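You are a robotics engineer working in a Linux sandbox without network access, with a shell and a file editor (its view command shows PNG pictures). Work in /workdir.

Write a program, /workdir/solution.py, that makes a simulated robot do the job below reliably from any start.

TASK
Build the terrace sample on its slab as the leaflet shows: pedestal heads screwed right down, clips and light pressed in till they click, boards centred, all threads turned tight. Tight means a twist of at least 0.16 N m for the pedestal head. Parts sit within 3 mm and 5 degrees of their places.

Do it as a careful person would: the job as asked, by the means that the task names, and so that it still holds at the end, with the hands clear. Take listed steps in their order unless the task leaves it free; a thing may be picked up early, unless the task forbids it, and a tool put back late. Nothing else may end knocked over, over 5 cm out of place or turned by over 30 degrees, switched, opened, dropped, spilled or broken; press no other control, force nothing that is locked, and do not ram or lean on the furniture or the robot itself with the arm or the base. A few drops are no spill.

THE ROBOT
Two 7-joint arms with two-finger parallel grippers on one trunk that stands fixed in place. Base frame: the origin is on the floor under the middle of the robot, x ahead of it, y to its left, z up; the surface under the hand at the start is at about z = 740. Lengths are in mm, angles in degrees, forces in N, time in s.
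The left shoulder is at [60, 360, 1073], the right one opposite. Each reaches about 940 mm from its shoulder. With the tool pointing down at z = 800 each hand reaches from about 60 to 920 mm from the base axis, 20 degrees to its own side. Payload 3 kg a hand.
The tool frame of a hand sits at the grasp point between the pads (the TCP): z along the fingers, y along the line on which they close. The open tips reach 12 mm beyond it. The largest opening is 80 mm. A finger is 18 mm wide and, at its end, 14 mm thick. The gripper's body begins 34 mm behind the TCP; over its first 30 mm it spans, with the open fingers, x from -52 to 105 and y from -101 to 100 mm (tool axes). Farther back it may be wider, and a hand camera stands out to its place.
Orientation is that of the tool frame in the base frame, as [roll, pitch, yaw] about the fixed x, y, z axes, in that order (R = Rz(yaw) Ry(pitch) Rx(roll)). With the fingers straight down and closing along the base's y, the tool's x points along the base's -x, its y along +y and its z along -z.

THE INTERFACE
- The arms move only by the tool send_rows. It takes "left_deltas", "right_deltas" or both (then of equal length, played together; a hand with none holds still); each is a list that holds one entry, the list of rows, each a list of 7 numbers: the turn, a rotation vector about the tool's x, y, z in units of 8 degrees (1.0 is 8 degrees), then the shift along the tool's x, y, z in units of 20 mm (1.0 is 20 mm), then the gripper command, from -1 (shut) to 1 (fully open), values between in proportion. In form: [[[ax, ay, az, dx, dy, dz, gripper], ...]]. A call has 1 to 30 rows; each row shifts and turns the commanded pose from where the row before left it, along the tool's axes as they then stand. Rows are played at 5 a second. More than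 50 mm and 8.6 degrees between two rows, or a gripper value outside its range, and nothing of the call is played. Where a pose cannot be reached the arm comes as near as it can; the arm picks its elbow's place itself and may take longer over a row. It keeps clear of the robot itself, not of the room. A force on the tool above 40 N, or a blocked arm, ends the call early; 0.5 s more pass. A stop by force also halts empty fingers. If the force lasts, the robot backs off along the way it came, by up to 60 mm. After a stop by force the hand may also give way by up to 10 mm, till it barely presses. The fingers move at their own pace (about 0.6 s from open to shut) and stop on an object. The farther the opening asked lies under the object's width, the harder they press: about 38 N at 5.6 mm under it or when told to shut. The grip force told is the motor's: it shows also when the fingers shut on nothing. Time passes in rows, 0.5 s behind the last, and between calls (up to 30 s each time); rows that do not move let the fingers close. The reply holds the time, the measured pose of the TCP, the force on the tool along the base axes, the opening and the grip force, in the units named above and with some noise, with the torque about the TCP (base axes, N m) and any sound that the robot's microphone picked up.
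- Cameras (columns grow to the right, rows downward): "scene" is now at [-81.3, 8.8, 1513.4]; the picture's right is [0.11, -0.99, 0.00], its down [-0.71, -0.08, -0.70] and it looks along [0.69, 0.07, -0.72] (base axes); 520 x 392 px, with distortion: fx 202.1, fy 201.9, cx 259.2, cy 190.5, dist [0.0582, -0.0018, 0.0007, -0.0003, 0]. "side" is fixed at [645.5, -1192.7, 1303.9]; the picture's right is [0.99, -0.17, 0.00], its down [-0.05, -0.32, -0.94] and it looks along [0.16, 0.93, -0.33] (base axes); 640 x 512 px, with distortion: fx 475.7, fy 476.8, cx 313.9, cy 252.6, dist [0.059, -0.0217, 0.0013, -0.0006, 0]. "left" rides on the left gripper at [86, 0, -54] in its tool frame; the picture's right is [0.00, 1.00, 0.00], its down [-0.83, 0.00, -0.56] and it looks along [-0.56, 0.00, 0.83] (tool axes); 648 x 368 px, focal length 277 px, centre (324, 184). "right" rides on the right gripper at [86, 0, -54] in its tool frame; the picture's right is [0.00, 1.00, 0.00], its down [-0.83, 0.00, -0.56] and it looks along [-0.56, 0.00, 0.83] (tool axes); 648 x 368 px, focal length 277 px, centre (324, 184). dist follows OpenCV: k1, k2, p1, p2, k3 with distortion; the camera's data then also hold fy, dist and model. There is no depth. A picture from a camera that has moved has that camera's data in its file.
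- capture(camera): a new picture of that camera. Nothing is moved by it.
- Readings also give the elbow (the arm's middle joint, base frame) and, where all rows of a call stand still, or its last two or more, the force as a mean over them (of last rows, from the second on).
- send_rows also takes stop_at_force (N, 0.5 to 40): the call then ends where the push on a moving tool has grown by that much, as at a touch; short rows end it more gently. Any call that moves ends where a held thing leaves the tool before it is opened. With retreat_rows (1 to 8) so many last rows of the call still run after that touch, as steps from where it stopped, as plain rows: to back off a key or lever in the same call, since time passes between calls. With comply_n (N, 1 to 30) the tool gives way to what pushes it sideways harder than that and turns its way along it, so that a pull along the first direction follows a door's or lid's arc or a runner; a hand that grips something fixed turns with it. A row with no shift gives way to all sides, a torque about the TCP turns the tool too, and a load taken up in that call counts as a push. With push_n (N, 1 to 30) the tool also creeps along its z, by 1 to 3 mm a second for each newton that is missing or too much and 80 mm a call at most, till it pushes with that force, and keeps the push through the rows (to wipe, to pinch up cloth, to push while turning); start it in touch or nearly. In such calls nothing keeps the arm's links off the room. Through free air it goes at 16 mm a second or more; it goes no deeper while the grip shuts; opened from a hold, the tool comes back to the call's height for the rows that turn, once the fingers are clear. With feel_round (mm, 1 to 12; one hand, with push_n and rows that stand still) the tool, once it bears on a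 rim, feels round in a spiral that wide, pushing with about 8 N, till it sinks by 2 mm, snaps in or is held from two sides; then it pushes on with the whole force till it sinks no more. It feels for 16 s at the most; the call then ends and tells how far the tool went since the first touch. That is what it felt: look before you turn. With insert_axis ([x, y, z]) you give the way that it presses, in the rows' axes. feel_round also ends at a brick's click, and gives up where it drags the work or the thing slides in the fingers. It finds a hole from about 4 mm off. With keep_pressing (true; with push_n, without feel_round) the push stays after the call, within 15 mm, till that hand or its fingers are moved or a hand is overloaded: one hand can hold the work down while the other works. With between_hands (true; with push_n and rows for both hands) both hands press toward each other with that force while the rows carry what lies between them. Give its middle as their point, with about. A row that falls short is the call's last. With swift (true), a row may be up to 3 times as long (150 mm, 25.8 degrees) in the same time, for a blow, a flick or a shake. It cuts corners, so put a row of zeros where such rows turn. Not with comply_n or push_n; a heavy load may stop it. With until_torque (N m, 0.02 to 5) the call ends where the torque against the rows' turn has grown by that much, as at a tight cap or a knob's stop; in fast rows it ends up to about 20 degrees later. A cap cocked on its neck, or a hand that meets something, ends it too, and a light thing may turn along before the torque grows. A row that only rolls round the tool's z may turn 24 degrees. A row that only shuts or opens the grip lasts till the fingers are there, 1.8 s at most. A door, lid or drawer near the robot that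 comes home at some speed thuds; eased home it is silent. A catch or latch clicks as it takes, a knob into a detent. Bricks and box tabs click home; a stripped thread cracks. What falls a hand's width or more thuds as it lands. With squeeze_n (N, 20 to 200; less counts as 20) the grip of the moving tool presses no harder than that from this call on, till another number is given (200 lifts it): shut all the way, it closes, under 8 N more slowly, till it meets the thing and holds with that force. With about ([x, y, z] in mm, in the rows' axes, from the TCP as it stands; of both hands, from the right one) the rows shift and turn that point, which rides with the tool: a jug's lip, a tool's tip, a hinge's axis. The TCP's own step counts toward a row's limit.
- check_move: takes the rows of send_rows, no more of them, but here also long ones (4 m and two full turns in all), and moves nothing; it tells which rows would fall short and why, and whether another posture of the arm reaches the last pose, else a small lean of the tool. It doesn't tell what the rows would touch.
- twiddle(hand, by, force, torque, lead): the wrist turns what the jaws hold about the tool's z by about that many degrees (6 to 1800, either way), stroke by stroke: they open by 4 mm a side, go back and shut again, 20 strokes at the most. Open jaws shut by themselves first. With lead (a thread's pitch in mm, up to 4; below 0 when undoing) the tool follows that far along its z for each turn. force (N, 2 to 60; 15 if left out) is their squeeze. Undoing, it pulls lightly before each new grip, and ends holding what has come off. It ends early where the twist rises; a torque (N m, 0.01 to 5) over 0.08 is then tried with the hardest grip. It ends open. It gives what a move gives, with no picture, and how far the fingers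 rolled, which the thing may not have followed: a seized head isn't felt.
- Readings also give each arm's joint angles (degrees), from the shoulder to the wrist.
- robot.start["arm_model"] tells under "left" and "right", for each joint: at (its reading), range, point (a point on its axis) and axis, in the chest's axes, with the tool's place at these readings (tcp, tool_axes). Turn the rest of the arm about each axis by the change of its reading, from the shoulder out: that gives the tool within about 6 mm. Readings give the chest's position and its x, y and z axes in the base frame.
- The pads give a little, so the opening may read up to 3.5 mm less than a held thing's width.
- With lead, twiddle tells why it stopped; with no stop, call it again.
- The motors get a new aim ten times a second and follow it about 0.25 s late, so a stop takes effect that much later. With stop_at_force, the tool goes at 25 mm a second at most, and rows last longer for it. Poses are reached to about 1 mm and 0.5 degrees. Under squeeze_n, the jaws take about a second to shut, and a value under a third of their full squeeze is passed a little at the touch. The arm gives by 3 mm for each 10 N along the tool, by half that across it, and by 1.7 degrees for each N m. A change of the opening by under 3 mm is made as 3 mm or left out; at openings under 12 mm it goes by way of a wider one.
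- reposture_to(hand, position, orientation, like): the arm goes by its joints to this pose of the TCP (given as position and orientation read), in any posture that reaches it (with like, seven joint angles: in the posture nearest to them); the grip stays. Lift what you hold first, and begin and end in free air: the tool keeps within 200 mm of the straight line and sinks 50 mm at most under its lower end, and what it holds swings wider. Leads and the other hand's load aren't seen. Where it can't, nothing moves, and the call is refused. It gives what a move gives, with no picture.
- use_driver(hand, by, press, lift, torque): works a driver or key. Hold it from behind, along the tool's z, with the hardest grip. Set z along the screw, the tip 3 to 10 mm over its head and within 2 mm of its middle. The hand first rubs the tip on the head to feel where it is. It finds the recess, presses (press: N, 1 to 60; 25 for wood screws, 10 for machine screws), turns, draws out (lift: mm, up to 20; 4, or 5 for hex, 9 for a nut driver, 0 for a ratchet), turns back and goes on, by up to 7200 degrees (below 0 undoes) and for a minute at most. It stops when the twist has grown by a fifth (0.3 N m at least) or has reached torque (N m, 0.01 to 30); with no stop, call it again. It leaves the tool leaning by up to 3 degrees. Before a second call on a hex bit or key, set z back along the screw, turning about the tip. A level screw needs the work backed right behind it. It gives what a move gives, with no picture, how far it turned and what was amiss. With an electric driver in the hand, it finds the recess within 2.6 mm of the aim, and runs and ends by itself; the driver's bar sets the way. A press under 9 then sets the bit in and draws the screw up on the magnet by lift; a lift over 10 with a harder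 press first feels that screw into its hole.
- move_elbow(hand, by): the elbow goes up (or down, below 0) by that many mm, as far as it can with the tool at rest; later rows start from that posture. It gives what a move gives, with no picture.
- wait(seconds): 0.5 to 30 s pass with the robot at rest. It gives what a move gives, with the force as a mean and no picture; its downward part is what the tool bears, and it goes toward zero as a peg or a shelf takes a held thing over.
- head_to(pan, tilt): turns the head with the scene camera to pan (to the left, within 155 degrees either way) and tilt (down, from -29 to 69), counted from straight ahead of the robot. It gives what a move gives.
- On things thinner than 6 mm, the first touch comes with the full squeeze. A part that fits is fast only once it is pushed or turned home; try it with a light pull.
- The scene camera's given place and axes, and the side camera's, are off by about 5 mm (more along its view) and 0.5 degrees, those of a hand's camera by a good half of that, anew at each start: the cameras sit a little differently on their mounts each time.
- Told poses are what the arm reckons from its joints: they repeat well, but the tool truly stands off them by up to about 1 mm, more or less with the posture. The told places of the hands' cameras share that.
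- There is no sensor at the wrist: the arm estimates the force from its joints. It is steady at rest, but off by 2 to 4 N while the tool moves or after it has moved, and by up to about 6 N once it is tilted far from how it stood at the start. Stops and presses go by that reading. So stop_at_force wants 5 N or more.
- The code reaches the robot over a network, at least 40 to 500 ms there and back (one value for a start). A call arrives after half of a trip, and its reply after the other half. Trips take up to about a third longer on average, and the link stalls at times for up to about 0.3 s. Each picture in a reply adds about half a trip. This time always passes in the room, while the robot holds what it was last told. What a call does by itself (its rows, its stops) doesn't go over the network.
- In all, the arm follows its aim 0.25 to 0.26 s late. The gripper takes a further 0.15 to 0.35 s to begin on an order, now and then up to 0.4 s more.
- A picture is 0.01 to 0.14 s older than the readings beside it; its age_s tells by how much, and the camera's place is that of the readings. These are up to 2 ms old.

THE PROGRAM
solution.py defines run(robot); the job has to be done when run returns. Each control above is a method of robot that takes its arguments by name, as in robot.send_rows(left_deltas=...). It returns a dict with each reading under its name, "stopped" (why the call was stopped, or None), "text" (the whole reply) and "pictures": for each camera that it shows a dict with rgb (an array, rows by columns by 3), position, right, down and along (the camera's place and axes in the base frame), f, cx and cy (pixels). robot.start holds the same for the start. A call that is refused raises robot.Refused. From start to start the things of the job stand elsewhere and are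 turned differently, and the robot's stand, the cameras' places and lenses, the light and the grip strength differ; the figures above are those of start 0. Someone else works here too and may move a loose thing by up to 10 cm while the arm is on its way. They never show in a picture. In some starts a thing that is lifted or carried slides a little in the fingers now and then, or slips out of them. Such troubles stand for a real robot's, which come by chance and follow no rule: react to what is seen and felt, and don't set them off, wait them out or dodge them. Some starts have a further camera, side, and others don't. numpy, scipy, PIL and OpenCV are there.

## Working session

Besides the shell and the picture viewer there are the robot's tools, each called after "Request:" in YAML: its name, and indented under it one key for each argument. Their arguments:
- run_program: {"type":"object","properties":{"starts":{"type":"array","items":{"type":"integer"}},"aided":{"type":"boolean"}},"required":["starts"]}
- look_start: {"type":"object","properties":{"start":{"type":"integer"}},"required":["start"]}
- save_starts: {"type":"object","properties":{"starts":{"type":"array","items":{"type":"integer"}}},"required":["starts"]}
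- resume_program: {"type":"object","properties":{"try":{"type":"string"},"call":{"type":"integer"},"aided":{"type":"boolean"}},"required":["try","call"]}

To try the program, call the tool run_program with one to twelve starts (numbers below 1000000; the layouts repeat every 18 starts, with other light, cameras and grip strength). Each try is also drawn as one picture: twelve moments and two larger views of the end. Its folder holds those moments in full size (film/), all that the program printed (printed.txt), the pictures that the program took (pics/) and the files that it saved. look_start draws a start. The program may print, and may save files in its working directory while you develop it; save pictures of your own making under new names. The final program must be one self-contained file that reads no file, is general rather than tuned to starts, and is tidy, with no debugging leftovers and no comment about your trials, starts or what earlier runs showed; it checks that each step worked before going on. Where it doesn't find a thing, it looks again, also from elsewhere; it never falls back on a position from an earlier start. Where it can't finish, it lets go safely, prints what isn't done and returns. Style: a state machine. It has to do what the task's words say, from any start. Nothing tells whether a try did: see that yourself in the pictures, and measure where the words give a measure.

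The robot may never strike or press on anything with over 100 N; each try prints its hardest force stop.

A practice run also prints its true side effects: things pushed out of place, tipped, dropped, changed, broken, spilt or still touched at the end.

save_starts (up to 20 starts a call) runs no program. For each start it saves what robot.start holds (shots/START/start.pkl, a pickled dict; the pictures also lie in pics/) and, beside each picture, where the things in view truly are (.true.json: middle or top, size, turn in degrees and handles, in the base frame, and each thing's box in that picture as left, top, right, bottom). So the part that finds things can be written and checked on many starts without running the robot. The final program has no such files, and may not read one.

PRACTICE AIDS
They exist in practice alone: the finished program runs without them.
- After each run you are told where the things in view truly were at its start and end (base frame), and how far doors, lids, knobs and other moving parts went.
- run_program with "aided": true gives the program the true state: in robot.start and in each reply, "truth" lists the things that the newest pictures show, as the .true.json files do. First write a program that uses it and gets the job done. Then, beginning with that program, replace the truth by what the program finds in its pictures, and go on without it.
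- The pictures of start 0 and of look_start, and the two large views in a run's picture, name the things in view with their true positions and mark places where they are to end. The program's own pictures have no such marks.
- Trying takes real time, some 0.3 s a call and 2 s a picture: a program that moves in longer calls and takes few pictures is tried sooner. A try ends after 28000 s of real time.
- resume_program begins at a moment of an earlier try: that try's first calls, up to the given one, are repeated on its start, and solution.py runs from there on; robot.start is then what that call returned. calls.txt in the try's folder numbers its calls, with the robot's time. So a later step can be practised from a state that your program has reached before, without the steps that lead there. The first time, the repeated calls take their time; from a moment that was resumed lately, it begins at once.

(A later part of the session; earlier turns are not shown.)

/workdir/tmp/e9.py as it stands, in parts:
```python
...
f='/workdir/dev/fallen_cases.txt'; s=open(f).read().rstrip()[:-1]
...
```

Request:
run_program:
  starts: [322,323,324,325,326,327,340,341,342,343,344,345]

```text
start 322: the program ran to its end; ended at 952 s after 587 calls; force stops 0; side effects: none; picture: runs/080_start322/film.png
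truly, at the start (base frame, mm): pedestal slab middle [739.0, 55.0, 766.0], turned -88.0 degrees; joist pad middle [702.0, -295.0, 744.0], turned -92.0 degrees; joist pad middle [695.0, -390.0, 744.0], turned -111.0 degrees; joist pad middle [762.0, -289.0, 744.0], turned -77.0 degrees; joist pad middle [781.0, -399.0, 744.0], turned -77.0 degrees; aluminium joist middle [864.0, 410.0, 752.0], turned 5.0 degrees; aluminium joist middle [849.0, -255.0, 752.0], turned -1.0 degrees; reeded teak board middle [589.0, 402.0, 750.0], turned -98.0 degrees; drilled teak board middle [758.0, 333.0, 750.0], turned -92.0 degrees; reeded teak board middle [680.0, 365.0, 750.0], turned -90.0 degrees; pedestal head middle [702.0, -130.0, 766.0], turned -90.0 degrees; pedestal head middle [702.0, -213.0, 766.0], turned -90.0 degrees; pedestal head middle [772.0, -137.0, 766.0], turned -88.0 degrees; pedestal head middle [782.0, -215.0, 766.0], turned -91.0 degrees; board clip middle [585.0, -151.0, 754.0], turned -99.0 degrees; board clip middle [578.0, -198.0, 754.0], turned -99.0 degrees
truly, at the end (base frame, mm): pedestal slab middle [721.0, 57.0, 766.0], turned -89.0 degrees; joist pad middle [634.0, -24.0, 807.0], turned -75.0 degrees; joist pad middle [631.0, 134.0, 807.0], turned -65.0 degrees; joist pad middle [806.0, 139.0, 807.0], turned -46.0 degrees; joist pad middle [809.0, -21.0, 807.0], turned -45.0 degrees; aluminium joist middle [718.0, 136.0, 823.0], turned 91.0 degrees; aluminium joist middle [721.0, -22.0, 823.0], turned -89.0 degrees; reeded teak board middle [785.0, 59.0, 846.0], turned -89.0 degrees; drilled teak board middle [719.0, 57.0, 846.0], turned -89.0 degrees; reeded teak board middle [654.0, 56.0, 846.0], turned -89.0 degrees; pedestal head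 middle [807.0, 139.0, 804.0], turned -70.0 degrees; pedestal head middle [810.0, -21.0, 804.0], turned -57.0 degrees; pedestal head middle [631.0, 135.0, 804.0], turned -59.0 degrees; pedestal head middle [634.0, -25.0, 804.0], turned -62.0 degrees; board clip middle [784.0, 137.0, 837.0], turned -83.0 degrees; board clip middle [655.0, -24.0, 837.0], turned -98.0 degrees
GRASP: the board has been moved
SIGHT: the board isn't where it was

start 323: the program ran to its end; ended at 1041 s after 575 calls; force stops 0; side effects: none; picture: runs/080_start323/film.png
truly, at the start (base frame, mm): pedestal slab middle [746.0, 76.0, 766.0], turned -94.0 degrees; joist pad middle [714.0, -293.0, 744.0], turned -90.0 degrees; joist pad middle [706.0, -362.0, 744.0], turned -105.0 degrees; joist pad middle [790.0, -287.0, 744.0], turned -87.0 degrees; joist pad middle [869.0, -357.0, 744.0], turned -69.0 degrees; aluminium joist middle [861.0, 377.0, 752.0], turned 3.0 degrees; aluminium joist middle [859.0, -211.0, 752.0], turned -5.0 degrees; reeded teak board middle [591.0, 409.0, 750.0], turned -93.0 degrees; drilled teak board middle [769.0, 378.0, 750.0], turned -88.0 degrees; reeded teak board middle [680.0, 365.0, 750.0], turned -90.0 degrees; pedestal head middle [638.0, -120.0, 766.0], turned -95.0 degrees; pedestal head middle [701.0, -218.0, 766.0], turned -77.0 degrees; pedestal head middle [781.0, -130.0, 766.0], turned -104.0 degrees; pedestal head middle [785.0, -213.0, 766.0], turned -90.0 degrees; board clip middle [576.0, -189.0, 754.0], turned -91.0 degrees; board clip middle [575.0, -237.0, 754.0], turned -91.0 degrees
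truly, at the end (base frame, mm): pedestal slab middle [725.0, 74.0, 766.0], turned -94.0 degrees; joist pad middle [806.0, -12.0, 807.0], turned -79.0 degrees; joist pad middle [642.0, 160.0, 807.0], turned -49.0 degrees; joist pad middle [817.0, 148.0, 807.0], turned -42.0 degrees; joist pad middle [631.0, 2.0, 807.0], turned 17.0 degrees; aluminium joist middle [730.0, 153.0, 823.0], turned 86.0 degrees; aluminium joist middle [718.0, -5.0, 823.0], turned -94.0 degrees; reeded teak board middle [659.0, 79.0, 846.0], turned -94.0 degrees; drilled teak board middle [723.0, 75.0, 846.0], turned -94.0 degrees; reeded teak board middle [789.0, 70.0, 846.0], turned -94.0 degrees; pedestal head middle [818.0, 148.0, 804.0], turned -56.0 degrees; pedestal head middle [643.0, 161.0, 804.0], turned -36.0 degrees; pedestal head middle [631.0, 1.0, 804.0], turned -74.0 degrees; pedestal head middle [807.0, -12.0, 804.0], turned -68.0 degrees; board clip middle [795.0, 149.0, 837.0], turned -64.0 degrees; board clip middle [652.0, 0.0, 837.0], turned -69.0 degrees
SIGHT: the head isn't where it was

start 324: the program ran to its end; ended at 975 s after 609 calls; force stops 0; side effects: none; picture: runs/080_start324/film.png
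truly, at the start (base frame, mm): pedestal slab middle [715.0, 59.0, 766.0], turned -94.0 degrees; joist pad middle [710.0, -287.0, 744.0], turned -82.0 degrees; joist pad middle [723.0, -404.0, 744.0], turned -89.0 degrees; joist pad middle [784.0, -301.0, 744.0], turned -86.0 degrees; joist pad middle [799.0, -401.0, 744.0], turned -116.0 degrees; aluminium joist middle [851.0, 347.0, 752.0], turned 4.0 degrees; aluminium joist middle [893.0, -253.0, 752.0], turned 15.0 degrees; reeded teak board middle [590.0, 362.0, 750.0], turned -90.0 degrees; drilled teak board middle [772.0, 385.0, 750.0], turned -88.0 degrees; reeded teak board middle [682.0, 361.0, 750.0], turned -96.0 degrees; pedestal head middle [704.0, -135.0, 766.0], turned -83.0 degrees; pedestal head middle [703.0, -211.0, 766.0], turned -85.0 degrees; pedestal head middle [791.0, -140.0, 766.0], turned -85.0 degrees; pedestal head middle [785.0, -213.0, 766.0], turned -90.0 degrees; board clip middle [563.0, -150.0, 754.0], turned -80.0 degrees; board clip middle [571.0, -197.0, 754.0], turned -80.0 degrees
truly, at the end (base frame, mm): pedestal slab middle [690.0, 60.0, 766.0], turned -95.0 degrees; joist pad middle [783.0, 133.0, 807.0], turned -41.0 degrees; joist pad middle [771.0, -28.0, 807.0], turned -65.0 degrees; joist pad middle [596.0, -13.0, 807.0], turned -60.0 degrees; joist pad middle [609.0, 146.0, 807.0], turned -76.0 degrees; aluminium joist middle [696.0, 140.0, 823.0], turned 85.0 degrees; aluminium joist middle [683.0, -21.0, 823.0], turned -95.0 degrees; reeded teak board middle [756.0, 54.0, 846.0], turned -94.0 degrees; drilled teak board middle [690.0, 61.0, 846.0], turned -95.0 degrees; reeded teak board middle [623.0, 65.0, 846.0], turned -95.0 degrees; pedestal head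 middle [784.0, 133.0, 804.0], turned -46.0 degrees; pedestal head middle [609.0, 146.0, 804.0], turned -48.0 degrees; pedestal head middle [596.0, -13.0, 804.0], turned -64.0 degrees; pedestal head middle [771.0, -27.0, 804.0], turned -64.0 degrees; board clip middle [683.0, -21.0, 837.0], turned -50.0 degrees; marker light middle [690.0, 61.0, 858.0], turned -52.0 degrees
GRASP: a finger met something beside the joist
SIGHT: the joist isn't where it was

start 325: the program ran to its end; ended at 950 s after 582 calls; force stops 0; side effects: none; picture: runs/080_start325/film.png
truly, at the start (base frame, mm): pedestal slab middle [718.0, 64.0, 766.0], turned -92.0 degrees; joist pad middle [705.0, -290.0, 744.0], turned -90.0 degrees; joist pad middle [709.0, -371.0, 744.0], turned -94.0 degrees; joist pad middle [767.0, -300.0, 744.0], turned -90.0 degrees; joist pad middle [799.0, -408.0, 744.0], turned -88.0 degrees; aluminium joist middle [852.0, 325.0, 752.0], turned -3.0 degrees; aluminium joist middle [895.0, -266.0, 752.0], turned -13.0 degrees; reeded teak board middle [601.0, 379.0, 750.0], turned -88.0 degrees; drilled teak board middle [779.0, 372.0, 750.0], turned -92.0 degrees; reeded teak board middle [686.0, 390.0, 750.0], turned -90.0 degrees; pedestal head middle [714.0, -133.0, 766.0], turned -92.0 degrees; pedestal head middle [710.0, -219.0, 766.0], turned -88.0 degrees; pedestal head middle [790.0, -140.0, 766.0], turned -95.0 degrees; pedestal head middle [785.0, -213.0, 766.0], turned -90.0 degrees; board clip middle [589.0, -177.0, 754.0], turned -102.0 degrees; board clip middle [579.0, -224.0, 754.0], turned -102.0 degrees
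truly, at the end (base frame, mm): pedestal slab middle [699.0, 62.0, 766.0], turned -94.0 degrees; joist pad middle [792.0, 136.0, 807.0], turned -49.0 degrees; joist pad middle [617.0, 148.0, 807.0], turned -53.0 degrees; joist pad middle [605.0, -12.0, 807.0], turned -63.0 degrees; joist pad middle [781.0, -24.0, 807.0], turned -62.0 degrees; aluminium joist middle [704.0, 141.0, 823.0], turned 86.0 degrees; aluminium joist middle [693.0, -17.0, 823.0], turned -94.0 degrees; reeded teak board middle [764.0, 58.0, 846.0], turned -94.0 degrees; drilled teak board middle [698.0, 63.0, 846.0], turned -94.0 degrees; reeded teak board middle [633.0, 66.0, 846.0], turned -94.0 degrees; pedestal head middle [793.0, 136.0, 804.0], turned -82.0 degrees; pedestal head middle [617.0, 148.0, 804.0], turned -49.0 degrees; pedestal head middle [606.0, -11.0, 804.0], turned -72.0 degrees; pedestal head middle [781.0, -24.0, 804.0], turned -64.0 degrees; board clip middle [770.0, 136.0, 837.0], turned -78.0 degrees; board clip middle [704.0, 141.0, 837.0], turned -60.0 degrees

start 326: the program ran to its end; ended at 1159 s after 580 calls; force stops 0; side effects: none; picture: runs/080_start326/film.png
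truly, at the start (base frame, mm): pedestal slab middle [736.0, 66.0, 766.0], turned -87.0 degrees; joist pad middle [706.0, -294.0, 744.0], turned -79.0 degrees; joist pad middle [661.0, -375.0, 744.0], turned -97.0 degrees; joist pad middle [777.0, -294.0, 744.0], turned -115.0 degrees; joist pad middle [812.0, -383.0, 744.0], turned -81.0 degrees; aluminium joist middle [855.0, 420.0, 752.0], turned 11.0 degrees; aluminium joist middle [855.0, -225.0, 752.0], turned -2.0 degrees; reeded teak board middle [594.0, 373.0, 750.0], turned -92.0 degrees; drilled teak board middle [769.0, 377.0, 750.0], turned -90.0 degrees; reeded teak board middle [680.0, 396.0, 750.0], turned -92.0 degrees; pedestal head middle [712.0, -117.0, 766.0], turned -92.0 degrees; pedestal head middle [708.0, -194.0, 766.0], turned -94.0 degrees; pedestal head middle [785.0, -130.0, 766.0], turned -90.0 degrees; pedestal head middle [783.0, -208.0, 766.0], turned -93.0 degrees; board clip middle [583.0, -144.0, 754.0], turned -87.0 degrees; board clip middle [586.0, -192.0, 754.0], turned -87.0 degrees
truly, at the end (base frame, mm): pedestal slab middle [717.0, 67.0, 766.0], turned -88.0 degrees; joist pad middle [626.0, 143.0, 807.0], turned -47.0 degrees; joist pad middle [807.0, -10.0, 807.0], turned -64.0 degrees; joist pad middle [631.0, -16.0, 807.0], turned -98.0 degrees; joist pad middle [802.0, 149.0, 807.0], turned -50.0 degrees; aluminium joist middle [714.0, 146.0, 823.0], turned 92.0 degrees; aluminium joist middle [719.0, -12.0, 823.0], turned -88.0 degrees; reeded teak board middle [782.0, 68.0, 846.0], turned -88.0 degrees; drilled teak board middle [716.0, 67.0, 846.0], turned -88.0 degrees; reeded teak board middle [651.0, 65.0, 846.0], turned -88.0 degrees; pedestal head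 middle [803.0, 149.0, 804.0], turned -59.0 degrees; pedestal head middle [627.0, 144.0, 804.0], turned -47.0 degrees; pedestal head middle [632.0, -16.0, 804.0], turned -74.0 degrees; pedestal head middle [808.0, -10.0, 804.0], turned -64.0 degrees; board clip middle [785.0, -10.0, 837.0], turned -70.0 degrees; marker light middle [716.0, 67.0, 858.0], turned -55.0 degrees
GRASP: the board has been moved
SIGHT: the board isn't where it was

start 327: the program ran to its end; ended at 1118 s after 593 calls; force stops 1, the hardest at 40 N; side effects: none; picture: runs/080_start327/film.png
truly, at the start (base frame, mm): pedestal slab middle [708.0, 61.0, 766.0], turned -91.0 degrees; joist pad middle [715.0, -288.0, 744.0], turned -83.0 degrees; joist pad middle [706.0, -366.0, 744.0], turned -97.0 degrees; joist pad middle [790.0, -297.0, 744.0], turned -87.0 degrees; joist pad middle [795.0, -371.0, 744.0], turned -82.0 degrees; aluminium joist middle [868.0, 398.0, 752.0], turned 2.0 degrees; aluminium joist middle [893.0, -237.0, 752.0], turned 11.0 degrees; reeded teak board middle [577.0, 337.0, 750.0], turned -92.0 degrees; drilled teak board middle [765.0, 377.0, 750.0], turned -84.0 degrees; reeded teak board middle [667.0, 411.0, 750.0], turned -90.0 degrees; pedestal head middle [711.0, -122.0, 766.0], turned -81.0 degrees; pedestal head middle [706.0, -200.0, 766.0], turned -79.0 degrees; pedestal head middle [808.0, -119.0, 766.0], turned -93.0 degrees; pedestal head middle [783.0, -215.0, 766.0], turned -105.0 degrees; board clip middle [576.0, -168.0, 754.0], turned -95.0 degrees; board clip middle [571.0, -216.0, 754.0], turned -95.0 degrees
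truly, at the end (base frame, mm): pedestal slab middle [683.0, 62.0, 766.0], turned -92.0 degrees; joist pad middle [773.0, 139.0, 807.0], turned -39.0 degrees; joist pad middle [598.0, 144.0, 807.0], turned -53.0 degrees; joist pad middle [593.0, -15.0, 807.0], turned -58.0 degrees; joist pad middle [768.0, -21.0, 807.0], turned -54.0 degrees; aluminium joist middle [686.0, 142.0, 823.0], turned 89.0 degrees; aluminium joist middle [681.0, -18.0, 823.0], turned -92.0 degrees; reeded teak board middle [749.0, 60.0, 846.0], turned -92.0 degrees; drilled teak board middle [683.0, 62.0, 846.0], turned -92.0 degrees; reeded teak board middle [618.0, 64.0, 846.0], turned -92.0 degrees; pedestal head middle [774.0, 139.0, 804.0], turned -32.0 degrees; pedestal head middle [598.0, 145.0, 804.0], turned -34.0 degrees; pedestal head middle [592.0, -15.0, 804.0], turned -157.0 degrees; pedestal head middle [768.0, -21.0, 804.0], turned -79.0 degrees; board clip middle [686.0, 142.0, 837.0], turned -68.0 degrees; board clip middle [615.0, -16.0, 837.0], turned -67.0 degrees
SCREW: the right arm was stopped: stopped in row 6 (right hand): the force on the tool passed its limit at 40 N (the readings are from after the stop); the commanded pose is now the measured one

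start 340: the program ran to its end; ended at 1072 s after 551 calls; force stops 0; side effects: none; picture: runs/080_start340/film.png
truly, at the start (base frame, mm): pedestal slab middle [739.0, 55.0, 766.0], turned -88.0 degrees; joist pad middle [703.0, -295.0, 744.0], turned -92.0 degrees; joist pad middle [695.0, -389.0, 744.0], turned -111.0 degrees; joist pad middle [762.0, -288.0, 744.0], turned -77.0 degrees; joist pad middle [781.0, -399.0, 744.0], turned -77.0 degrees; aluminium joist middle [864.0, 411.0, 752.0], turned 5.0 degrees; aluminium joist middle [850.0, -255.0, 752.0], turned -1.0 degrees; reeded teak board middle [589.0, 402.0, 750.0], turned -98.0 degrees; drilled teak board middle [757.0, 334.0, 750.0], turned -92.0 degrees; reeded teak board middle [680.0, 365.0, 750.0], turned -90.0 degrees; pedestal head middle [702.0, -130.0, 766.0], turned -90.0 degrees; pedestal head middle [702.0, -213.0, 766.0], turned -90.0 degrees; pedestal head middle [772.0, -136.0, 766.0], turned -88.0 degrees; pedestal head middle [782.0, -215.0, 766.0], turned -91.0 degrees; board clip middle [585.0, -150.0, 754.0], turned -99.0 degrees; board clip middle [578.0, -198.0, 754.0], turned -99.0 degrees
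truly, at the end (base frame, mm): pedestal slab middle [719.0, 55.0, 766.0], turned -89.0 degrees; joist pad middle [632.0, -26.0, 807.0], turned -75.0 degrees; joist pad middle [808.0, -24.0, 807.0], turned -80.0 degrees; joist pad middle [630.0, 133.0, 807.0], turned -46.0 degrees; joist pad middle [805.0, 136.0, 807.0], turned -46.0 degrees; aluminium joist middle [717.0, 134.0, 823.0], turned 91.0 degrees; aluminium joist middle [720.0, -25.0, 823.0], turned -89.0 degrees; reeded teak board middle [784.0, 56.0, 846.0], turned -89.0 degrees; drilled teak board middle [718.0, 56.0, 846.0], turned -89.0 degrees; reeded teak board middle [653.0, 54.0, 846.0], turned -89.0 degrees; pedestal head middle [806.0, 136.0, 804.0], turned -121.0 degrees; pedestal head middle [808.0, -24.0, 804.0], turned -63.0 degrees; pedestal head middle [630.0, 133.0, 804.0], turned -58.0 degrees; pedestal head middle [632.0, -27.0, 804.0], turned -63.0 degrees; board clip middle [783.0, 135.0, 837.0], turned -83.0 degrees; board clip middle [717.0, 134.0, 837.0], turned -83.0 degrees

start 341: the program ran to its end; ended at 1003 s after 586 calls; force stops 1, the hardest at 40 N; side effects: none; picture: runs/080_start341/film.png
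truly, at the start (base frame, mm): pedestal slab middle [746.0, 76.0, 766.0], turned -94.0 degrees; joist pad middle [714.0, -293.0, 744.0], turned -90.0 degrees; joist pad middle [706.0, -363.0, 744.0], turned -105.0 degrees; joist pad middle [790.0, -288.0, 744.0], turned -87.0 degrees; joist pad middle [869.0, -357.0, 744.0], turned -69.0 degrees; aluminium joist middle [861.0, 377.0, 752.0], turned 3.0 degrees; aluminium joist middle [859.0, -211.0, 752.0], turned -5.0 degrees; reeded teak board middle [591.0, 408.0, 750.0], turned -93.0 degrees; drilled teak board middle [769.0, 378.0, 750.0], turned -88.0 degrees; reeded teak board middle [680.0, 365.0, 750.0], turned -90.0 degrees; pedestal head middle [638.0, -120.0, 766.0], turned -95.0 degrees; pedestal head middle [701.0, -218.0, 766.0], turned -77.0 degrees; pedestal head middle [781.0, -130.0, 766.0], turned -104.0 degrees; pedestal head middle [785.0, -213.0, 766.0], turned -90.0 degrees; board clip middle [576.0, -190.0, 754.0], turned -91.0 degrees; board clip middle [575.0, -238.0, 754.0], turned -91.0 degrees
truly, at the end (base frame, mm): pedestal slab middle [727.0, 74.0, 766.0], turned -95.0 degrees; joist pad middle [807.0, -13.0, 807.0], turned -65.0 degrees; joist pad middle [646.0, 160.0, 807.0], turned -50.0 degrees; joist pad middle [821.0, 146.0, 807.0], turned -47.0 degrees; joist pad middle [632.0, 2.0, 807.0], turned 17.0 degrees; aluminium joist middle [733.0, 152.0, 823.0], turned 85.0 degrees; aluminium joist middle [719.0, -5.0, 823.0], turned -95.0 degrees; reeded teak board middle [661.0, 79.0, 846.0], turned -95.0 degrees; drilled teak board middle [726.0, 75.0, 846.0], turned -95.0 degrees; reeded teak board middle [791.0, 67.0, 846.0], turned -95.0 degrees; pedestal head middle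 [822.0, 146.0, 804.0], turned -55.0 degrees; pedestal head middle [646.0, 161.0, 804.0], turned -21.0 degrees; pedestal head middle [632.0, 1.0, 804.0], turned -79.0 degrees; pedestal head middle [808.0, -14.0, 804.0], turned -51.0 degrees; board clip middle [799.0, 147.0, 837.0], turned -66.0 degrees; board clip middle [654.0, 0.0, 837.0], turned -69.0 degrees
SIGHT: the head isn't where it was
PRESS: the right arm was stopped: stopped in row 1 (right hand): the force on the tool passed its limit at 40 N (the readings are from after the stop); the commanded pose is now the measured one
CARRY: the light left the fingers

start 342: the program ran to its end; ended at 1067 s after 627 calls; force stops 0; side effects: none; picture: runs/080_start342/film.png
truly, at the start (base frame, mm): pedestal slab middle [715.0, 60.0, 766.0], turned -94.0 degrees; joist pad middle [710.0, -286.0, 744.0], turned -82.0 degrees; joist pad middle [723.0, -404.0, 744.0], turned -89.0 degrees; joist pad middle [784.0, -301.0, 744.0], turned -86.0 degrees; joist pad middle [799.0, -400.0, 744.0], turned -116.0 degrees; aluminium joist middle [851.0, 347.0, 752.0], turned 4.0 degrees; aluminium joist middle [894.0, -253.0, 752.0], turned 15.0 degrees; reeded teak board middle [589.0, 362.0, 750.0], turned -90.0 degrees; drilled teak board middle [772.0, 385.0, 750.0], turned -88.0 degrees; reeded teak board middle [682.0, 361.0, 750.0], turned -96.0 degrees; pedestal head middle [705.0, -135.0, 766.0], turned -83.0 degrees; pedestal head middle [703.0, -211.0, 766.0], turned -85.0 degrees; pedestal head middle [791.0, -139.0, 766.0], turned -85.0 degrees; pedestal head middle [785.0, -213.0, 766.0], turned -90.0 degrees; board clip middle [563.0, -150.0, 754.0], turned -80.0 degrees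; board clip middle [571.0, -197.0, 754.0], turned -80.0 degrees
truly, at the end (base frame, mm): pedestal slab middle [692.0, 59.0, 766.0], turned -95.0 degrees; joist pad middle [787.0, 131.0, 807.0], turned -41.0 degrees; joist pad middle [772.0, -29.0, 807.0], turned -63.0 degrees; joist pad middle [597.0, -13.0, 807.0], turned -61.0 degrees; joist pad middle [612.0, 147.0, 807.0], turned -61.0 degrees; aluminium joist middle [699.0, 139.0, 823.0], turned 85.0 degrees; aluminium joist middle [684.0, -20.0, 823.0], turned -95.0 degrees; reeded teak board middle [758.0, 54.0, 846.0], turned -95.0 degrees; drilled teak board middle [691.0, 60.0, 846.0], turned -95.0 degrees; reeded teak board middle [626.0, 65.0, 846.0], turned -95.0 degrees; pedestal head middle [787.0, 131.0, 804.0], turned -47.0 degrees; pedestal head middle [612.0, 147.0, 804.0], turned -43.0 degrees; pedestal head middle [597.0, -12.0, 804.0], turned -63.0 degrees; pedestal head middle [772.0, -29.0, 804.0], turned -60.0 degrees; board clip middle [699.0, 139.0, 837.0], turned -55.0 degrees; board clip middle [684.0, -20.0, 837.0], turned -70.0 degrees

start 343: the program ran to its end; ended at 1072 s after 645 calls; force stops 0; side effects: none; picture: runs/080_start343/film.png
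truly, at the start (base frame, mm): pedestal slab middle [718.0, 64.0, 766.0], turned -92.0 degrees; joist pad middle [705.0, -290.0, 744.0], turned -90.0 degrees; joist pad middle [709.0, -371.0, 744.0], turned -94.0 degrees; joist pad middle [767.0, -300.0, 744.0], turned -90.0 degrees; joist pad middle [799.0, -408.0, 744.0], turned -88.0 degrees; aluminium joist middle [852.0, 325.0, 752.0], turned -3.0 degrees; aluminium joist middle [895.0, -266.0, 752.0], turned -13.0 degrees; reeded teak board middle [601.0, 379.0, 750.0], turned -88.0 degrees; drilled teak board middle [779.0, 372.0, 750.0], turned -92.0 degrees; reeded teak board middle [686.0, 390.0, 750.0], turned -90.0 degrees; pedestal head middle [714.0, -133.0, 766.0], turned -92.0 degrees; pedestal head middle [710.0, -219.0, 766.0], turned -88.0 degrees; pedestal head middle [790.0, -140.0, 766.0], turned -95.0 degrees; pedestal head middle [785.0, -213.0, 766.0], turned -90.0 degrees; board clip middle [589.0, -177.0, 754.0], turned -102.0 degrees; board clip middle [579.0, -224.0, 754.0], turned -102.0 degrees
truly, at the end (base frame, mm): pedestal slab middle [697.0, 64.0, 766.0], turned -93.0 degrees; joist pad middle [789.0, 139.0, 807.0], turned -47.0 degrees; joist pad middle [614.0, 149.0, 807.0], turned -52.0 degrees; joist pad middle [604.0, -11.0, 807.0], turned -62.0 degrees; joist pad middle [780.0, -21.0, 807.0], turned -61.0 degrees; aluminium joist middle [701.0, 143.0, 823.0], turned 87.0 degrees; aluminium joist middle [692.0, -15.0, 823.0], turned -93.0 degrees; reeded teak board middle [762.0, 60.0, 846.0], turned -93.0 degrees; drilled teak board middle [696.0, 65.0, 846.0], turned -93.0 degrees; reeded teak board middle [631.0, 68.0, 846.0], turned -93.0 degrees; pedestal head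 middle [790.0, 139.0, 804.0], turned -84.0 degrees; pedestal head middle [614.0, 149.0, 804.0], turned -34.0 degrees; pedestal head middle [605.0, -11.0, 804.0], turned -72.0 degrees; pedestal head middle [781.0, -21.0, 804.0], turned -63.0 degrees; board clip middle [701.0, 143.0, 837.0], turned -59.0 degrees; board clip middle [626.0, -11.0, 837.0], turned 72.0 degrees
CARRY: the clip left the fingers

start 344: the program ran to its end; ended at 1054 s after 575 calls; force stops 0; side effects: none; picture: runs/080_start344/film.png
truly, at the start (base frame, mm): pedestal slab middle [736.0, 66.0, 766.0], turned -87.0 degrees; joist pad middle [706.0, -294.0, 744.0], turned -79.0 degrees; joist pad middle [661.0, -375.0, 744.0], turned -97.0 degrees; joist pad middle [777.0, -294.0, 744.0], turned -115.0 degrees; joist pad middle [812.0, -383.0, 744.0], turned -81.0 degrees; aluminium joist middle [855.0, 420.0, 752.0], turned 11.0 degrees; aluminium joist middle [855.0, -225.0, 752.0], turned -2.0 degrees; reeded teak board middle [594.0, 373.0, 750.0], turned -92.0 degrees; drilled teak board middle [769.0, 377.0, 750.0], turned -90.0 degrees; reeded teak board middle [680.0, 396.0, 750.0], turned -92.0 degrees; pedestal head middle [712.0, -117.0, 766.0], turned -92.0 degrees; pedestal head middle [708.0, -194.0, 766.0], turned -94.0 degrees; pedestal head middle [785.0, -130.0, 766.0], turned -90.0 degrees; pedestal head middle [783.0, -208.0, 766.0], turned -93.0 degrees; board clip middle [583.0, -144.0, 754.0], turned -87.0 degrees; board clip middle [586.0, -192.0, 754.0], turned -87.0 degrees
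truly, at the end (base frame, mm): pedestal slab middle [712.0, 66.0, 766.0], turned -88.0 degrees; joist pad middle [621.0, 143.0, 807.0], turned -47.0 degrees; joist pad middle [802.0, -11.0, 807.0], turned -64.0 degrees; joist pad middle [626.0, -16.0, 807.0], turned -98.0 degrees; joist pad middle [798.0, 149.0, 807.0], turned -61.0 degrees; aluminium joist middle [709.0, 145.0, 823.0], turned 92.0 degrees; aluminium joist middle [714.0, -13.0, 823.0], turned -88.0 degrees; reeded teak board middle [777.0, 67.0, 846.0], turned -88.0 degrees; drilled teak board middle [711.0, 65.0, 846.0], turned -88.0 degrees; reeded teak board middle [646.0, 64.0, 846.0], turned -88.0 degrees; pedestal head middle [798.0, 149.0, 804.0], turned -59.0 degrees; pedestal head middle [622.0, 143.0, 804.0], turned -47.0 degrees; pedestal head middle [627.0, -16.0, 804.0], turned -70.0 degrees; pedestal head middle [803.0, -11.0, 804.0], turned -80.0 degrees; board clip middle [709.0, 145.0, 837.0], turned -70.0 degrees; board clip middle [780.0, -11.0, 837.0], turned -70.0 degrees
CARRY: the pad left the fingers

start 345: the program ran to its end; ended at 1858 s after 761 calls; force stops 3, the hardest at 123 N; side effects: none; picture: runs/080_start345/film.png
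truly, at the start (base frame, mm): pedestal slab middle [708.0, 61.0, 766.0], turned -91.0 degrees; joist pad middle [715.0, -288.0, 744.0], turned -83.0 degrees; joist pad middle [706.0, -365.0, 744.0], turned -97.0 degrees; joist pad middle [790.0, -296.0, 744.0], turned -87.0 degrees; joist pad middle [795.0, -371.0, 744.0], turned -82.0 degrees; aluminium joist middle [868.0, 398.0, 752.0], turned 2.0 degrees; aluminium joist middle [893.0, -236.0, 752.0], turned 11.0 degrees; reeded teak board middle [577.0, 337.0, 750.0], turned -92.0 degrees; drilled teak board middle [765.0, 377.0, 750.0], turned -84.0 degrees; reeded teak board middle [667.0, 411.0, 750.0], turned -90.0 degrees; pedestal head middle [711.0, -122.0, 766.0], turned -81.0 degrees; pedestal head middle [706.0, -200.0, 766.0], turned -79.0 degrees; pedestal head middle [808.0, -119.0, 766.0], turned -93.0 degrees; pedestal head middle [783.0, -215.0, 766.0], turned -105.0 degrees; board clip middle [576.0, -168.0, 754.0], turned -95.0 degrees; board clip middle [571.0, -216.0, 754.0], turned -95.0 degrees
truly, at the end (base frame, mm): pedestal slab middle [683.0, 61.0, 766.0], turned -92.0 degrees; joist pad middle [774.0, 138.0, 807.0], turned -39.0 degrees; joist pad middle [597.0, 143.0, 807.0], turned -53.0 degrees; joist pad middle [593.0, -16.0, 807.0], turned -72.0 degrees; joist pad middle [769.0, -22.0, 807.0], turned -59.0 degrees; aluminium joist middle [685.0, 142.0, 823.0], turned 88.0 degrees; aluminium joist middle [682.0, -19.0, 823.0], turned -92.0 degrees; reeded teak board middle [699.0, 420.0, 764.0], turned -88.0 degrees; drilled teak board middle [772.0, 378.0, 750.0], turned -88.0 degrees; reeded teak board middle [670.0, 445.0, 750.0], turned -88.0 degrees; pedestal head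 middle [774.0, 138.0, 804.0], turned -36.0 degrees; pedestal head middle [598.0, 144.0, 804.0], turned -32.0 degrees; pedestal head middle [593.0, -16.0, 804.0], turned -150.0 degrees; pedestal head middle [769.0, -22.0, 804.0], turned -76.0 degrees; board clip middle [685.0, 142.0, 837.0], turned -79.0 degrees; board clip middle [616.0, -16.0, 837.0], turned -68.0 degrees
CARRY: the joist left the fingers
GRASP: a finger met something beside the joist
SIGHT: the joist isn't where it was
FIND_FALLEN: no joist is to be seen
CARRY: the left arm was stopped: stopped in row 6 (left hand): the held thing left the tool; the commanded pose is now the measured one
DRAG: the board isn't where it was
DRAG: the board had to be shifted
GRASP: the left arm was stopped: stopped in row 5 (left hand): the force on the tool passed its limit at 123 N (the readings are from after the stop); the commanded pose is now the measured one
GRASP: a finger met something beside the board
GRASP: a finger met something beside the board
GRASP: a finger met something beside the board
DRAG: the left arm was stopped: stopped in row 13 (left hand): the force on the tool passed its limit at 95 N (the readings are from after the stop); the commanded pose is now the measured one
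DRAG: the left arm was stopped: stopped in row 13 (left hand): the force on the tool passed its limit at 67 N (the readings are from after the stop); the commanded pose is now the measured one
Not done: board, board, drilled board, light
```

View /workdir/runs/080_start345/film.png

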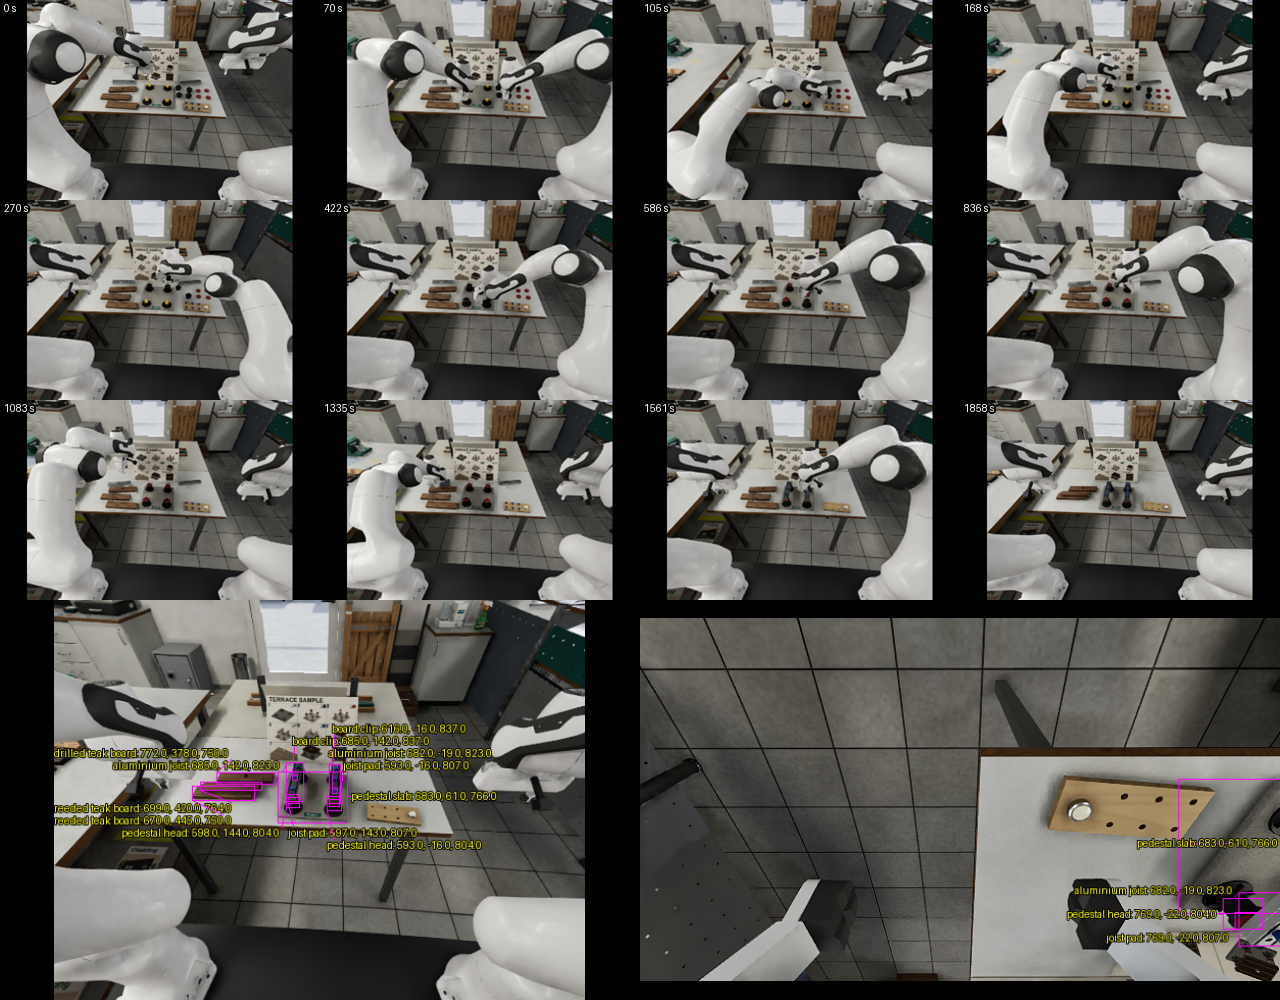

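```bash
cd /workdir && python3 - <<'E'
import glob,json,cv2,numpy as np
d='/workdir/runs/080_start345/pics/'
fs=sorted(glob.glob(d+'*.png'),key=lambda f:int(f.split('/')[-1].split('_')[0]))
calls=[l.split() for l in open('/workdir/runs/080_start345/calls.txt')]
caps=[int(l[0]) for l in calls if 'capture' in l]
fs=[f for f in fs if not f.split('/')[-1].startswith('000')]
print(len(fs),len(caps))
print(' '.join(f"{l[0]}:{l[3][0]}" for l in calls if int(l[0])>540 and l[3]!='send_rows'))
E
cat dev/p5_*.py
```

```text
167 167
541:c 548:c 561:c 563:c 570:c 585:c 587:c 594:c 607:c 609:c 616:c 632:c 644:c 647:c 649:c 656:w 659:c 661:c 663:c 665:c 667:c 669:c 671:c 677:c 679:c 681:c 683:c 684:w 686:c 688:c 690:c 692:c 694:c 696:c 698:c 700:c 702:c 707:w 711:m 712:r 714:c 716:c 718:c 720:c 722:c 724:c 726:c 728:w 731:c 733:c 736:w 739:c 743:w 746:c 750:w 753:c 755:w 758:c


# ---------------------------------------------------------------- what is where

class World:
    """The slab, the parts seen so far and the room between them."""

    def __init__(self):
        self.slab = self.slab_home = None
        self.parts = []
        self.table = TABLE_Z

    def loose(self, *kinds):
        return [part for part in self.parts if part.kind in kinds and part.bearer is None]

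    @property
    def mounted(self):
        return [part for part in self.parts if part.bearer is self.slab]

    def obstacles(self, *but):
        """Points on all things that are not in a hand."""
        return np.vstack([np.zeros((0, 3))] + [part.skin for part in self.parts
                                               if part not in but and not isinstance(part.bearer, Arm)])

    def room(self, tool, opening, obstacles):
        """The least distance between the gripper and anything that it could meet on its way down to that pose."""
        boxes = gripper_boxes(opening)
        lowest = lowest_point(tool, opening)
        if lowest < self.table + 0.9 or self.meets_leaflet(tool, boxes):
            return -math.inf
        near = obstacles[(obstacles[:, 2] > lowest - 0.9) & (np.hypot(*(obstacles - tool[:3, 3])[:, :2].T) < 240)]
        points = apply(inverse(tool), near)[:, None]
        outside = np.maximum(boxes[..., 0] - points, points - boxes[..., 1])
        return float((np.linalg.norm(np.maximum(outside, 0), axis=2) + np.minimum(outside.max(2), 0)).min(initial=100))

    def meets_leaflet(self, tool, boxes):
        """Whether the gripper is in the space of the leaflet, which leans back behind the place where the slab stood."""
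        if self.slab_home is None:
            return False
        corners = apply(tool, [corner for box in boxes[FINGER_BOXES.stop:] for corner in itertools.product(*box)])
        x, y, z = (corners - self.slab_home[:3, 3]).T
        return bool(((x > 165 + 0.58 * z) & (abs(y) < 225)).any())

    def ceiling(self, start, goal):
        """The height of the tallest thing that a hand passes between two points."""
        points, way = self.obstacles(), (goal - start)[:2]
        along = np.clip((points - start)[:, :2] @ way / max(way @ way, 1e-6), 0, 1)
        near = np.linalg.norm((points - start)[:, :2] - along[:, None] * way, axis=1) < 140
        return points[near, 2].max(initial=self.table + HEAD.size[2])

    def track(self, shot):
        """Bring the slab's pose up to date, if possible without the boards, which slide. Tells if it was seen."""
        riders = [part for part in self.mounted if part.kind not in (*BOARDS, LIGHT)]
        self.slab.pose = shift(z=self.table - self.slab.at[2]) @ self.slab.pose
        result = fit([shot], self.slab, self.parts, (4, 4, 0.6, 0, 0, 1.2), 8, riders)
        if not result.good and any(part.kind in BOARDS and isinstance(part.bearer, Arm) for part in self.parts):
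            result = fit([shot], self.slab, self.parts, (4, 2, 0.6, 0, 0, 1.2), 8, self.mounted)    # little else shows
        if not result.good:
            for place in spot(shot, SLAB, self.table)[:2]:
                before, self.slab.pose = self.slab.pose, place
                result = fit([shot], self.slab, self.parts, (6, 6, 0.6, 0, 0, 2), 10, riders)
                self.slab.pose = before
                if result.good and result.count > 60:
                    break
            else:
                return False
        self.slab.pose = result.pose
        return True

    def refit(self, shot, part, reach=8):
        """Fit a part that lies flat. A joist's holes repeat, so it is tried at several places along its length."""
        slack = (5, 5, 0.2, 0, 0, 2.5 if part.kind.period else 0)
        tries = [Part(part.kind, part.pose @ shift(x)) for x in ((0, -7, 7, -14, 14) if part.kind is JOIST else (0,))]
        others = [other for other in self.parts if other is not part]
        return max((fit([shot], trial, others, slack, reach) for trial in tries), key=lambda result: result.score)

    def refine(self, shot, part):
        """Take up the play that a mounted joist or board has on its guides."""
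        if part.kind.period:
            riders = [other for other in self.mounted if other.kind.stem and part.kind in (JOIST, DRILLED)
                      and abs(other.at[2] - part.at[2] - part.kind.size[2]) < 3 and part.covers(other.at)]
            result = fit([shot], part, self.parts, (0.7 if part.kind is JOIST else 2, 0.7, 0, 0, 0, 0.4), 5, riders)
            if result.good:
                change = result.pose @ inverse(part.pose)
                for member in (part, *riders):
                    member.pose = change @ member.pose

    def find_over(self, shot, part, place):
        """Fit a part at its place, or else as far over it as it may have come to rest."""
        others = [other for other in self.parts if other is not part]
        slack = (5 if part.kind in BOARDS else 2, 2, 0.4, 0, 0, 1.5 if part.kind.period else 0)
        results = []
        for rise in np.arange(0, part.kind.entry + 1, 3):
            results.append(fit([shot], Part(part.kind, shift(z=rise) @ place), others, slack, 10))
            if results[-1].good and norm(misplacement(part.kind, shift(z=rise) @ place, results[-1].pose)) < 2.2:
                return results[-1]
        return max(results, key=lambda result: result.score)

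    def fit_in_hand(self, shot, part):
        """Where a held part is: as it was grasped, unless the picture shows that it has slid or rolled in the fingers."""
        others = [other for other in self.parts if other is not part]
        rolls, slack = [0], (0.7, 0.4, 1.2, 0.3, 0.5, 0)
        if part.kind is JOIST:
            roll = rotation_vector((part.local @ pose(axes=DOWN))[:3, :3])[0]
            rolls, slack = [0, 0.4 * roll, 0.8 * roll], (1.5, 1.5, 2, 5, 2, 0.7)
        elif part.kind.period:
            slack = (0.5, 0.5, 1.5, 1, 2, 0.5)
        best = None
        for slide in (0, 3, 6, 9, 12):
            for roll in rolls:
                place = shift(z=-slide) @ part.pose @ shift(z=17) @ spin("x", roll) @ shift(z=-17)
                result = fit([shot], Part(part.kind, place), others, slack, 14)
                if best is None or result.share > best.share + 0.03:
                    best = result
            if best.share > 0.8:
                break
        return best.pose if best.share > 0.45 else part.pose

    def review(self, shot, parts):
        """Bring loose parts up to date from a picture, and forget those that should show in it but don't."""
        for part in (part for part in parts if not part.fallen):
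            result = self.refit(shot, part)
            if result.good:
                part.pose = result.pose
            elif result.expected >= 20 and result.share < 0.35:
                self.parts.remove(part)

    def board_kind(self, shot, board):
        return DRILLED if fit([shot], Part(BORE, board.pose), [], (2, 2, 0, 0, 0, 0), 3).share > 0.6 else BOARD

    def runs_through(self, shot, board):
        """Whether a picture from too close to show a board's ends has wood all along the board."""
        lines = [[(x, y, BOARD.size[2]) for x in range(-110, 111, 2) if abs(x) > 12] for y in (-14, 0, 14)]
        return (1 - shot.sample(shot.mask("wood"), apply(board.pose, lines), outside=1).max(0)).sum() <= 5

    def shows_groove(self, shot, board):
        """Whether a held board is upside down: the groove along its underside is darker than the wood beside it."""
        ys = np.arange(-24, 25)
        grid = [[(x, y, BOARD.size[2]) for y in ys] for x in range(-70, 71, 4) if abs(x) > 12]
        light = shot.sample(shot.rgb.mean(2), apply(board.pose, grid), outside=0)
        across = light[light.all(1)].sum(0)
        return across[abs(ys) <= 8].mean() < 0.93 * across[abs(ys) >= 12].mean()

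    def shows_stem(self, shot, place):
        """Whether a clip with an upright one's outline is upside down: its stem then shades what is else an even top."""
        top = np.array([lathe(None, (radius, CLIP.size[2])).points for radius in (3, 4.5)])
        light = shot.sample(cv2.GaussianBlur(shot.rgb.mean(2), (0, 0), 0.7), apply(place, top), outside=0)
        return light.std() >= 0.13 * light.mean()

    def settle(self, shot, kind, place):
        """Where a thing spotted on the table truly is, if the line of sight meets the slab or the holder first."""
        top = place[:3, 3] + UP * max(solid.top for solid in kind.solids if solid.mark)
        ray = shot.camera[:3, 3] - top
        for base in self.loose(SLAB, HOLDER):
            raised = place[:3, 3] + ray / ray[2] * (SLAB_TOP if base.kind is SLAB else HOLDER_TOP)
            if base.covers(raised):
                return pose(raised, place[:3, :3])
        return place

    def scan(self, shot, *kinds):
        """Add the upright parts of these kinds that a picture shows."""
        for kind in dict.fromkeys(BOARD if kind is DRILLED else kind for kind in kinds):
            trials = [Part(kind, self.settle(shot, kind, place)) for place in spot(shot, kind, self.table)]
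            results = [self.refit(shot, trial, 10 if kind is BOARD else 7) for trial in trials]
            for result in sorted((result for result in results if result.convincing), key=lambda result: -result.score):
                part, points = Part(kind, result.pose), self.obstacles()
                taken = part.covers(points[points[:, 2] > part.at[2] + 3], -3).any()
                if not taken and not (kind.stem and part.at[2] < self.table + 5):
                    part.kind = self.board_kind(shot, part) if kind is BOARD else kind
                    self.parts.append(part)

    def fit_freely(self, shots, kind, place):
        return fit(shots, Part(kind, place), self.parts, (4, 4, 4, 8, 8, 3 if kind.period else 0), 7)

    def likely_poses(self, shots, kind, around, reach):
        if kind is BARE_JOIST:
            yield from guess_bars(shots, around, reach)
            return
        for colour in kind.colours:
            maps = [evidence(shot, colour, self.parts, self.table) for shot in shots]
            yield from guess_poses(shots, maps, kind, colour, around, reach)[:20 if kind.period else 60]

    def guesses(self, shots, guises, near, reach):
        """How a part that isn't among the known ones may lie near a point; the best fit first."""
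        around = np.append(near[:2], self.table)
        results = [self.fit_freely(shots, kind, place) for kind in guises if len(shots) > 1
                   for place in self.likely_poses(shots, kind, around, reach)]
        return [result.part for result in sorted(results, key=Fit.support, reverse=True) if self.has_room_for(result.part)]

    def has_room_for(self, guess):
        """Whether a part can lie like that: neither in the table nor within a known joist or board."""
        bars = [part for part in self.parts if part.kind in (JOIST, *BOARDS)
                and abs(guess.middle - part.middle)[2] < part.kind.size[2] / 2]
        return guess.skin[:, 2].min() > self.table - 4 and not any(bar.covers(guess.middle) for bar in bars)

    def strips_shown(self, shots, place):
        """How much the pictures speak for a joist's strips being where that pose has them; below 0, against it."""
        result = fit(shots, Part(JOIST, place), self.parts, (1, 1, 1, 0, 0, 0), 3)
        return result.count - result.expected / 2

    def best_fit(self, shots, guess):
        """The best fit among a guess and the poses that look much like it."""
        kind, place = guess.kind, guess.pose
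        if kind is CLIP and abs(place[2, 2]) > 0.8:
            upright = place if place[2, 2] > 0 else kind.turned_over(place)
            place = kind.turned_over(upright) if all(self.shows_stem(shot, upright) for shot in shots) else upright
        nudges = [kind.turned_over(np.eye(4), roll) for roll in (-14, 14)] + [shift(x) for x in (-7, 7, -14, 14, -22, 22)]
        nudges += [shift(0, y, z) for y in (-3, 3) for z in (-3, 3)]
        best = self.fit_freely(shots, kind, place)
        for nudge in 2 * nudges if kind.period else ():
            best = max(best, self.fit_freely(shots, kind, best.pose @ nudge), key=Fit.support)
        return best

    def stray(self, shots, guises, near):
        """The pose of such a part from close pictures, or None if it isn't there."""
        results = (self.best_fit(shots, guess) for guise in guises
                   for guess in self.guesses(shots, [guise], near, 70)[:2 if guise is BARE_JOIST else 1])
        result = next((result for result in results if result.convincing and self.has_room_for(result.part)), None)
        if result is None:
            return None
        kind = result.kind
        if kind is BARE_JOIST:
            bare = max(result, self.best_fit(shots, Part(kind, kind.turned_over(result.pose, 90))), key=Fit.support)
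            rolled = [kind.turned_over(bare.pose, roll) for roll in (0, 180, 90, 270)]
            kind, result = JOIST, self.best_fit(shots, Part(JOIST, min(rolled, key=tilt)))
            if not result.convincing:
                return max(rolled[:2], key=lambda place: self.strips_shown(shots, place))
        x, _, z, at = result.pose[:3].T
        if tilt(result.pose) < 10:
            level = fit(shots, Part(kind, flat(*at, heading(x))), self.parts, (4, 4, 4, 0, 0, 3 if kind.period else 0), 7)
            if level.score > result.score - 0.15:
                return level.pose
        return result.pose if kind.period else pose(at, turn("z", heading(z)) @ turn("y", tilt(result.pose)))


def slid_toward(kind, place, actual):
    """A board's place, slid along its clips toward where the board is: that much is set right later by a push."""
    return place @ shift(np.clip((inverse(place) @ actual)[0, 3], -45, 45)) if kind in BOARDS else place


def misplacement(kind, place, actual):
    """How far a part is off its place, in that place's axes."""
    return (inverse(slid_toward(kind, place, actual)) @ actual)[:3, 3]


def lowest_point(tool, opening, boxes=slice(None)):
    return float(((gripper_boxes(opening)[boxes] * tool[2, :3, None]).min(2).sum(1)).min() + tool[2, 3])


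@dataclass
class Plan:
    """Who takes which part how, and where it goes: to its seat, or to a resting place on the way."""
    cost: float
    arm: Arm
    part: Part
    hold: Hold
    turn: float
    resting_place: np.ndarray = None
    setbacks: int = 0       # how often it went wrong with the part in the hand
    fast: bool = False      # the part was felt to get tight or heard to click

    @property
    def tool(self):
        return self.part.pose @ spin("z", self.turn) @ self.hold.tool(self.part.kind.opening)

    @property
    def from_below(self):
        return isinstance(self.hold, UnderHold)

    def room(self, world, aside=0.0):
        return world.room(self.tool @ shift(y=aside), self.part.kind.opening, world.obstacles(self.part))

    def centred_tool(self, world):
        """The tool's pose for the grasp, shifted so that a finger in a narrow gap has like room on both sides."""
        spare = (self.part.kind.opening - self.part.kind.width) / 2
        aside = max((0, 0.8, -0.8, 1.6, -1.6), key=lambda aside: min(self.room(world, aside), spare - abs(aside)))
        return self.tool @ shift(y=aside)


def best_turn(world, arm, kind, place, tool_on_part, obstacles, placing=False, leeway=0.0):
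    """Of the turns that leave a part at that place as it is, the one that suits the hand: (cost, turn, rise).

    The rise is how far over its place the part has to be let go, as the fingers can't follow it down.
    """
    options = [(math.inf, 0.0, 0.0)]
    under = -lowest_point(tool_on_part, kind.opening, FINGER_BOXES)
    rises = {0, kind.drop, (under + 1.2) * (under > 0.5)} if placing else {0}
    floor = apply(place, kind.skin)[:, 2].min() + 0.7 - leeway / 2 if tilt(place) > 2.5 else -math.inf
    for angle in kind.turns:
        for rise in rises:
            tool = shift(z=rise) @ place @ spin("z", angle) @ tool_on_part
            if tilt(tool) < 180 - STEEPEST - leeway or lowest_point(tool, kind.opening, FINGER_BOXES) < floor:
                continue
            spare, swing = arm.spare_reach(tool), arm.swing(tool)
            if spare < -leeway or abs(swing) > WRIST_SWING - 12 + leeway:
                continue
            room = world.room(tool, kind.opening, obstacles)
            if room > -1 - leeway / 2:
                cost = 3 * max(0, 8 - room) + 0.5 * max(0, 15 - spare) + 0.04 * abs(swing - 25 * arm.sign) + rise
                options.append((cost, angle, rise))
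    return min(options)


def best_plan(world, arms, parts, goal):
    """The cheapest way to bring one of the parts to the goal with one hand, or None."""
    plans = []
    for part in parts:
        kind, obstacles = part.kind, world.obstacles(part)
        for arm in arms:
            for hold in sorted([*kind.holds, *kind.spare_holds * part.fallen], key=lambda hold: hold.cost):
                if plans and hold.cost > min(plan.cost for plan in plans):
                    break
                tool = hold.tool(kind.opening)
                taking, angle, _ = best_turn(world, arm, kind, part.pose, tool, np.vstack([obstacles, *part.bumps]))
                if taking < math.inf:
                    handed_on = isinstance(hold, UnderHold)
                    placing = 0 if handed_on else best_turn(world, arm, kind, goal, tool, obstacles, True)[0]
                    penalty = 15 * (len(part.misses) + part.misses.count(hold))
                    if placing < math.inf:
                        plans.append(Plan(hold.cost + taking + placing + penalty, arm, part, hold, angle))
    return min(plans, key=lambda plan: plan.cost, default=None)
```

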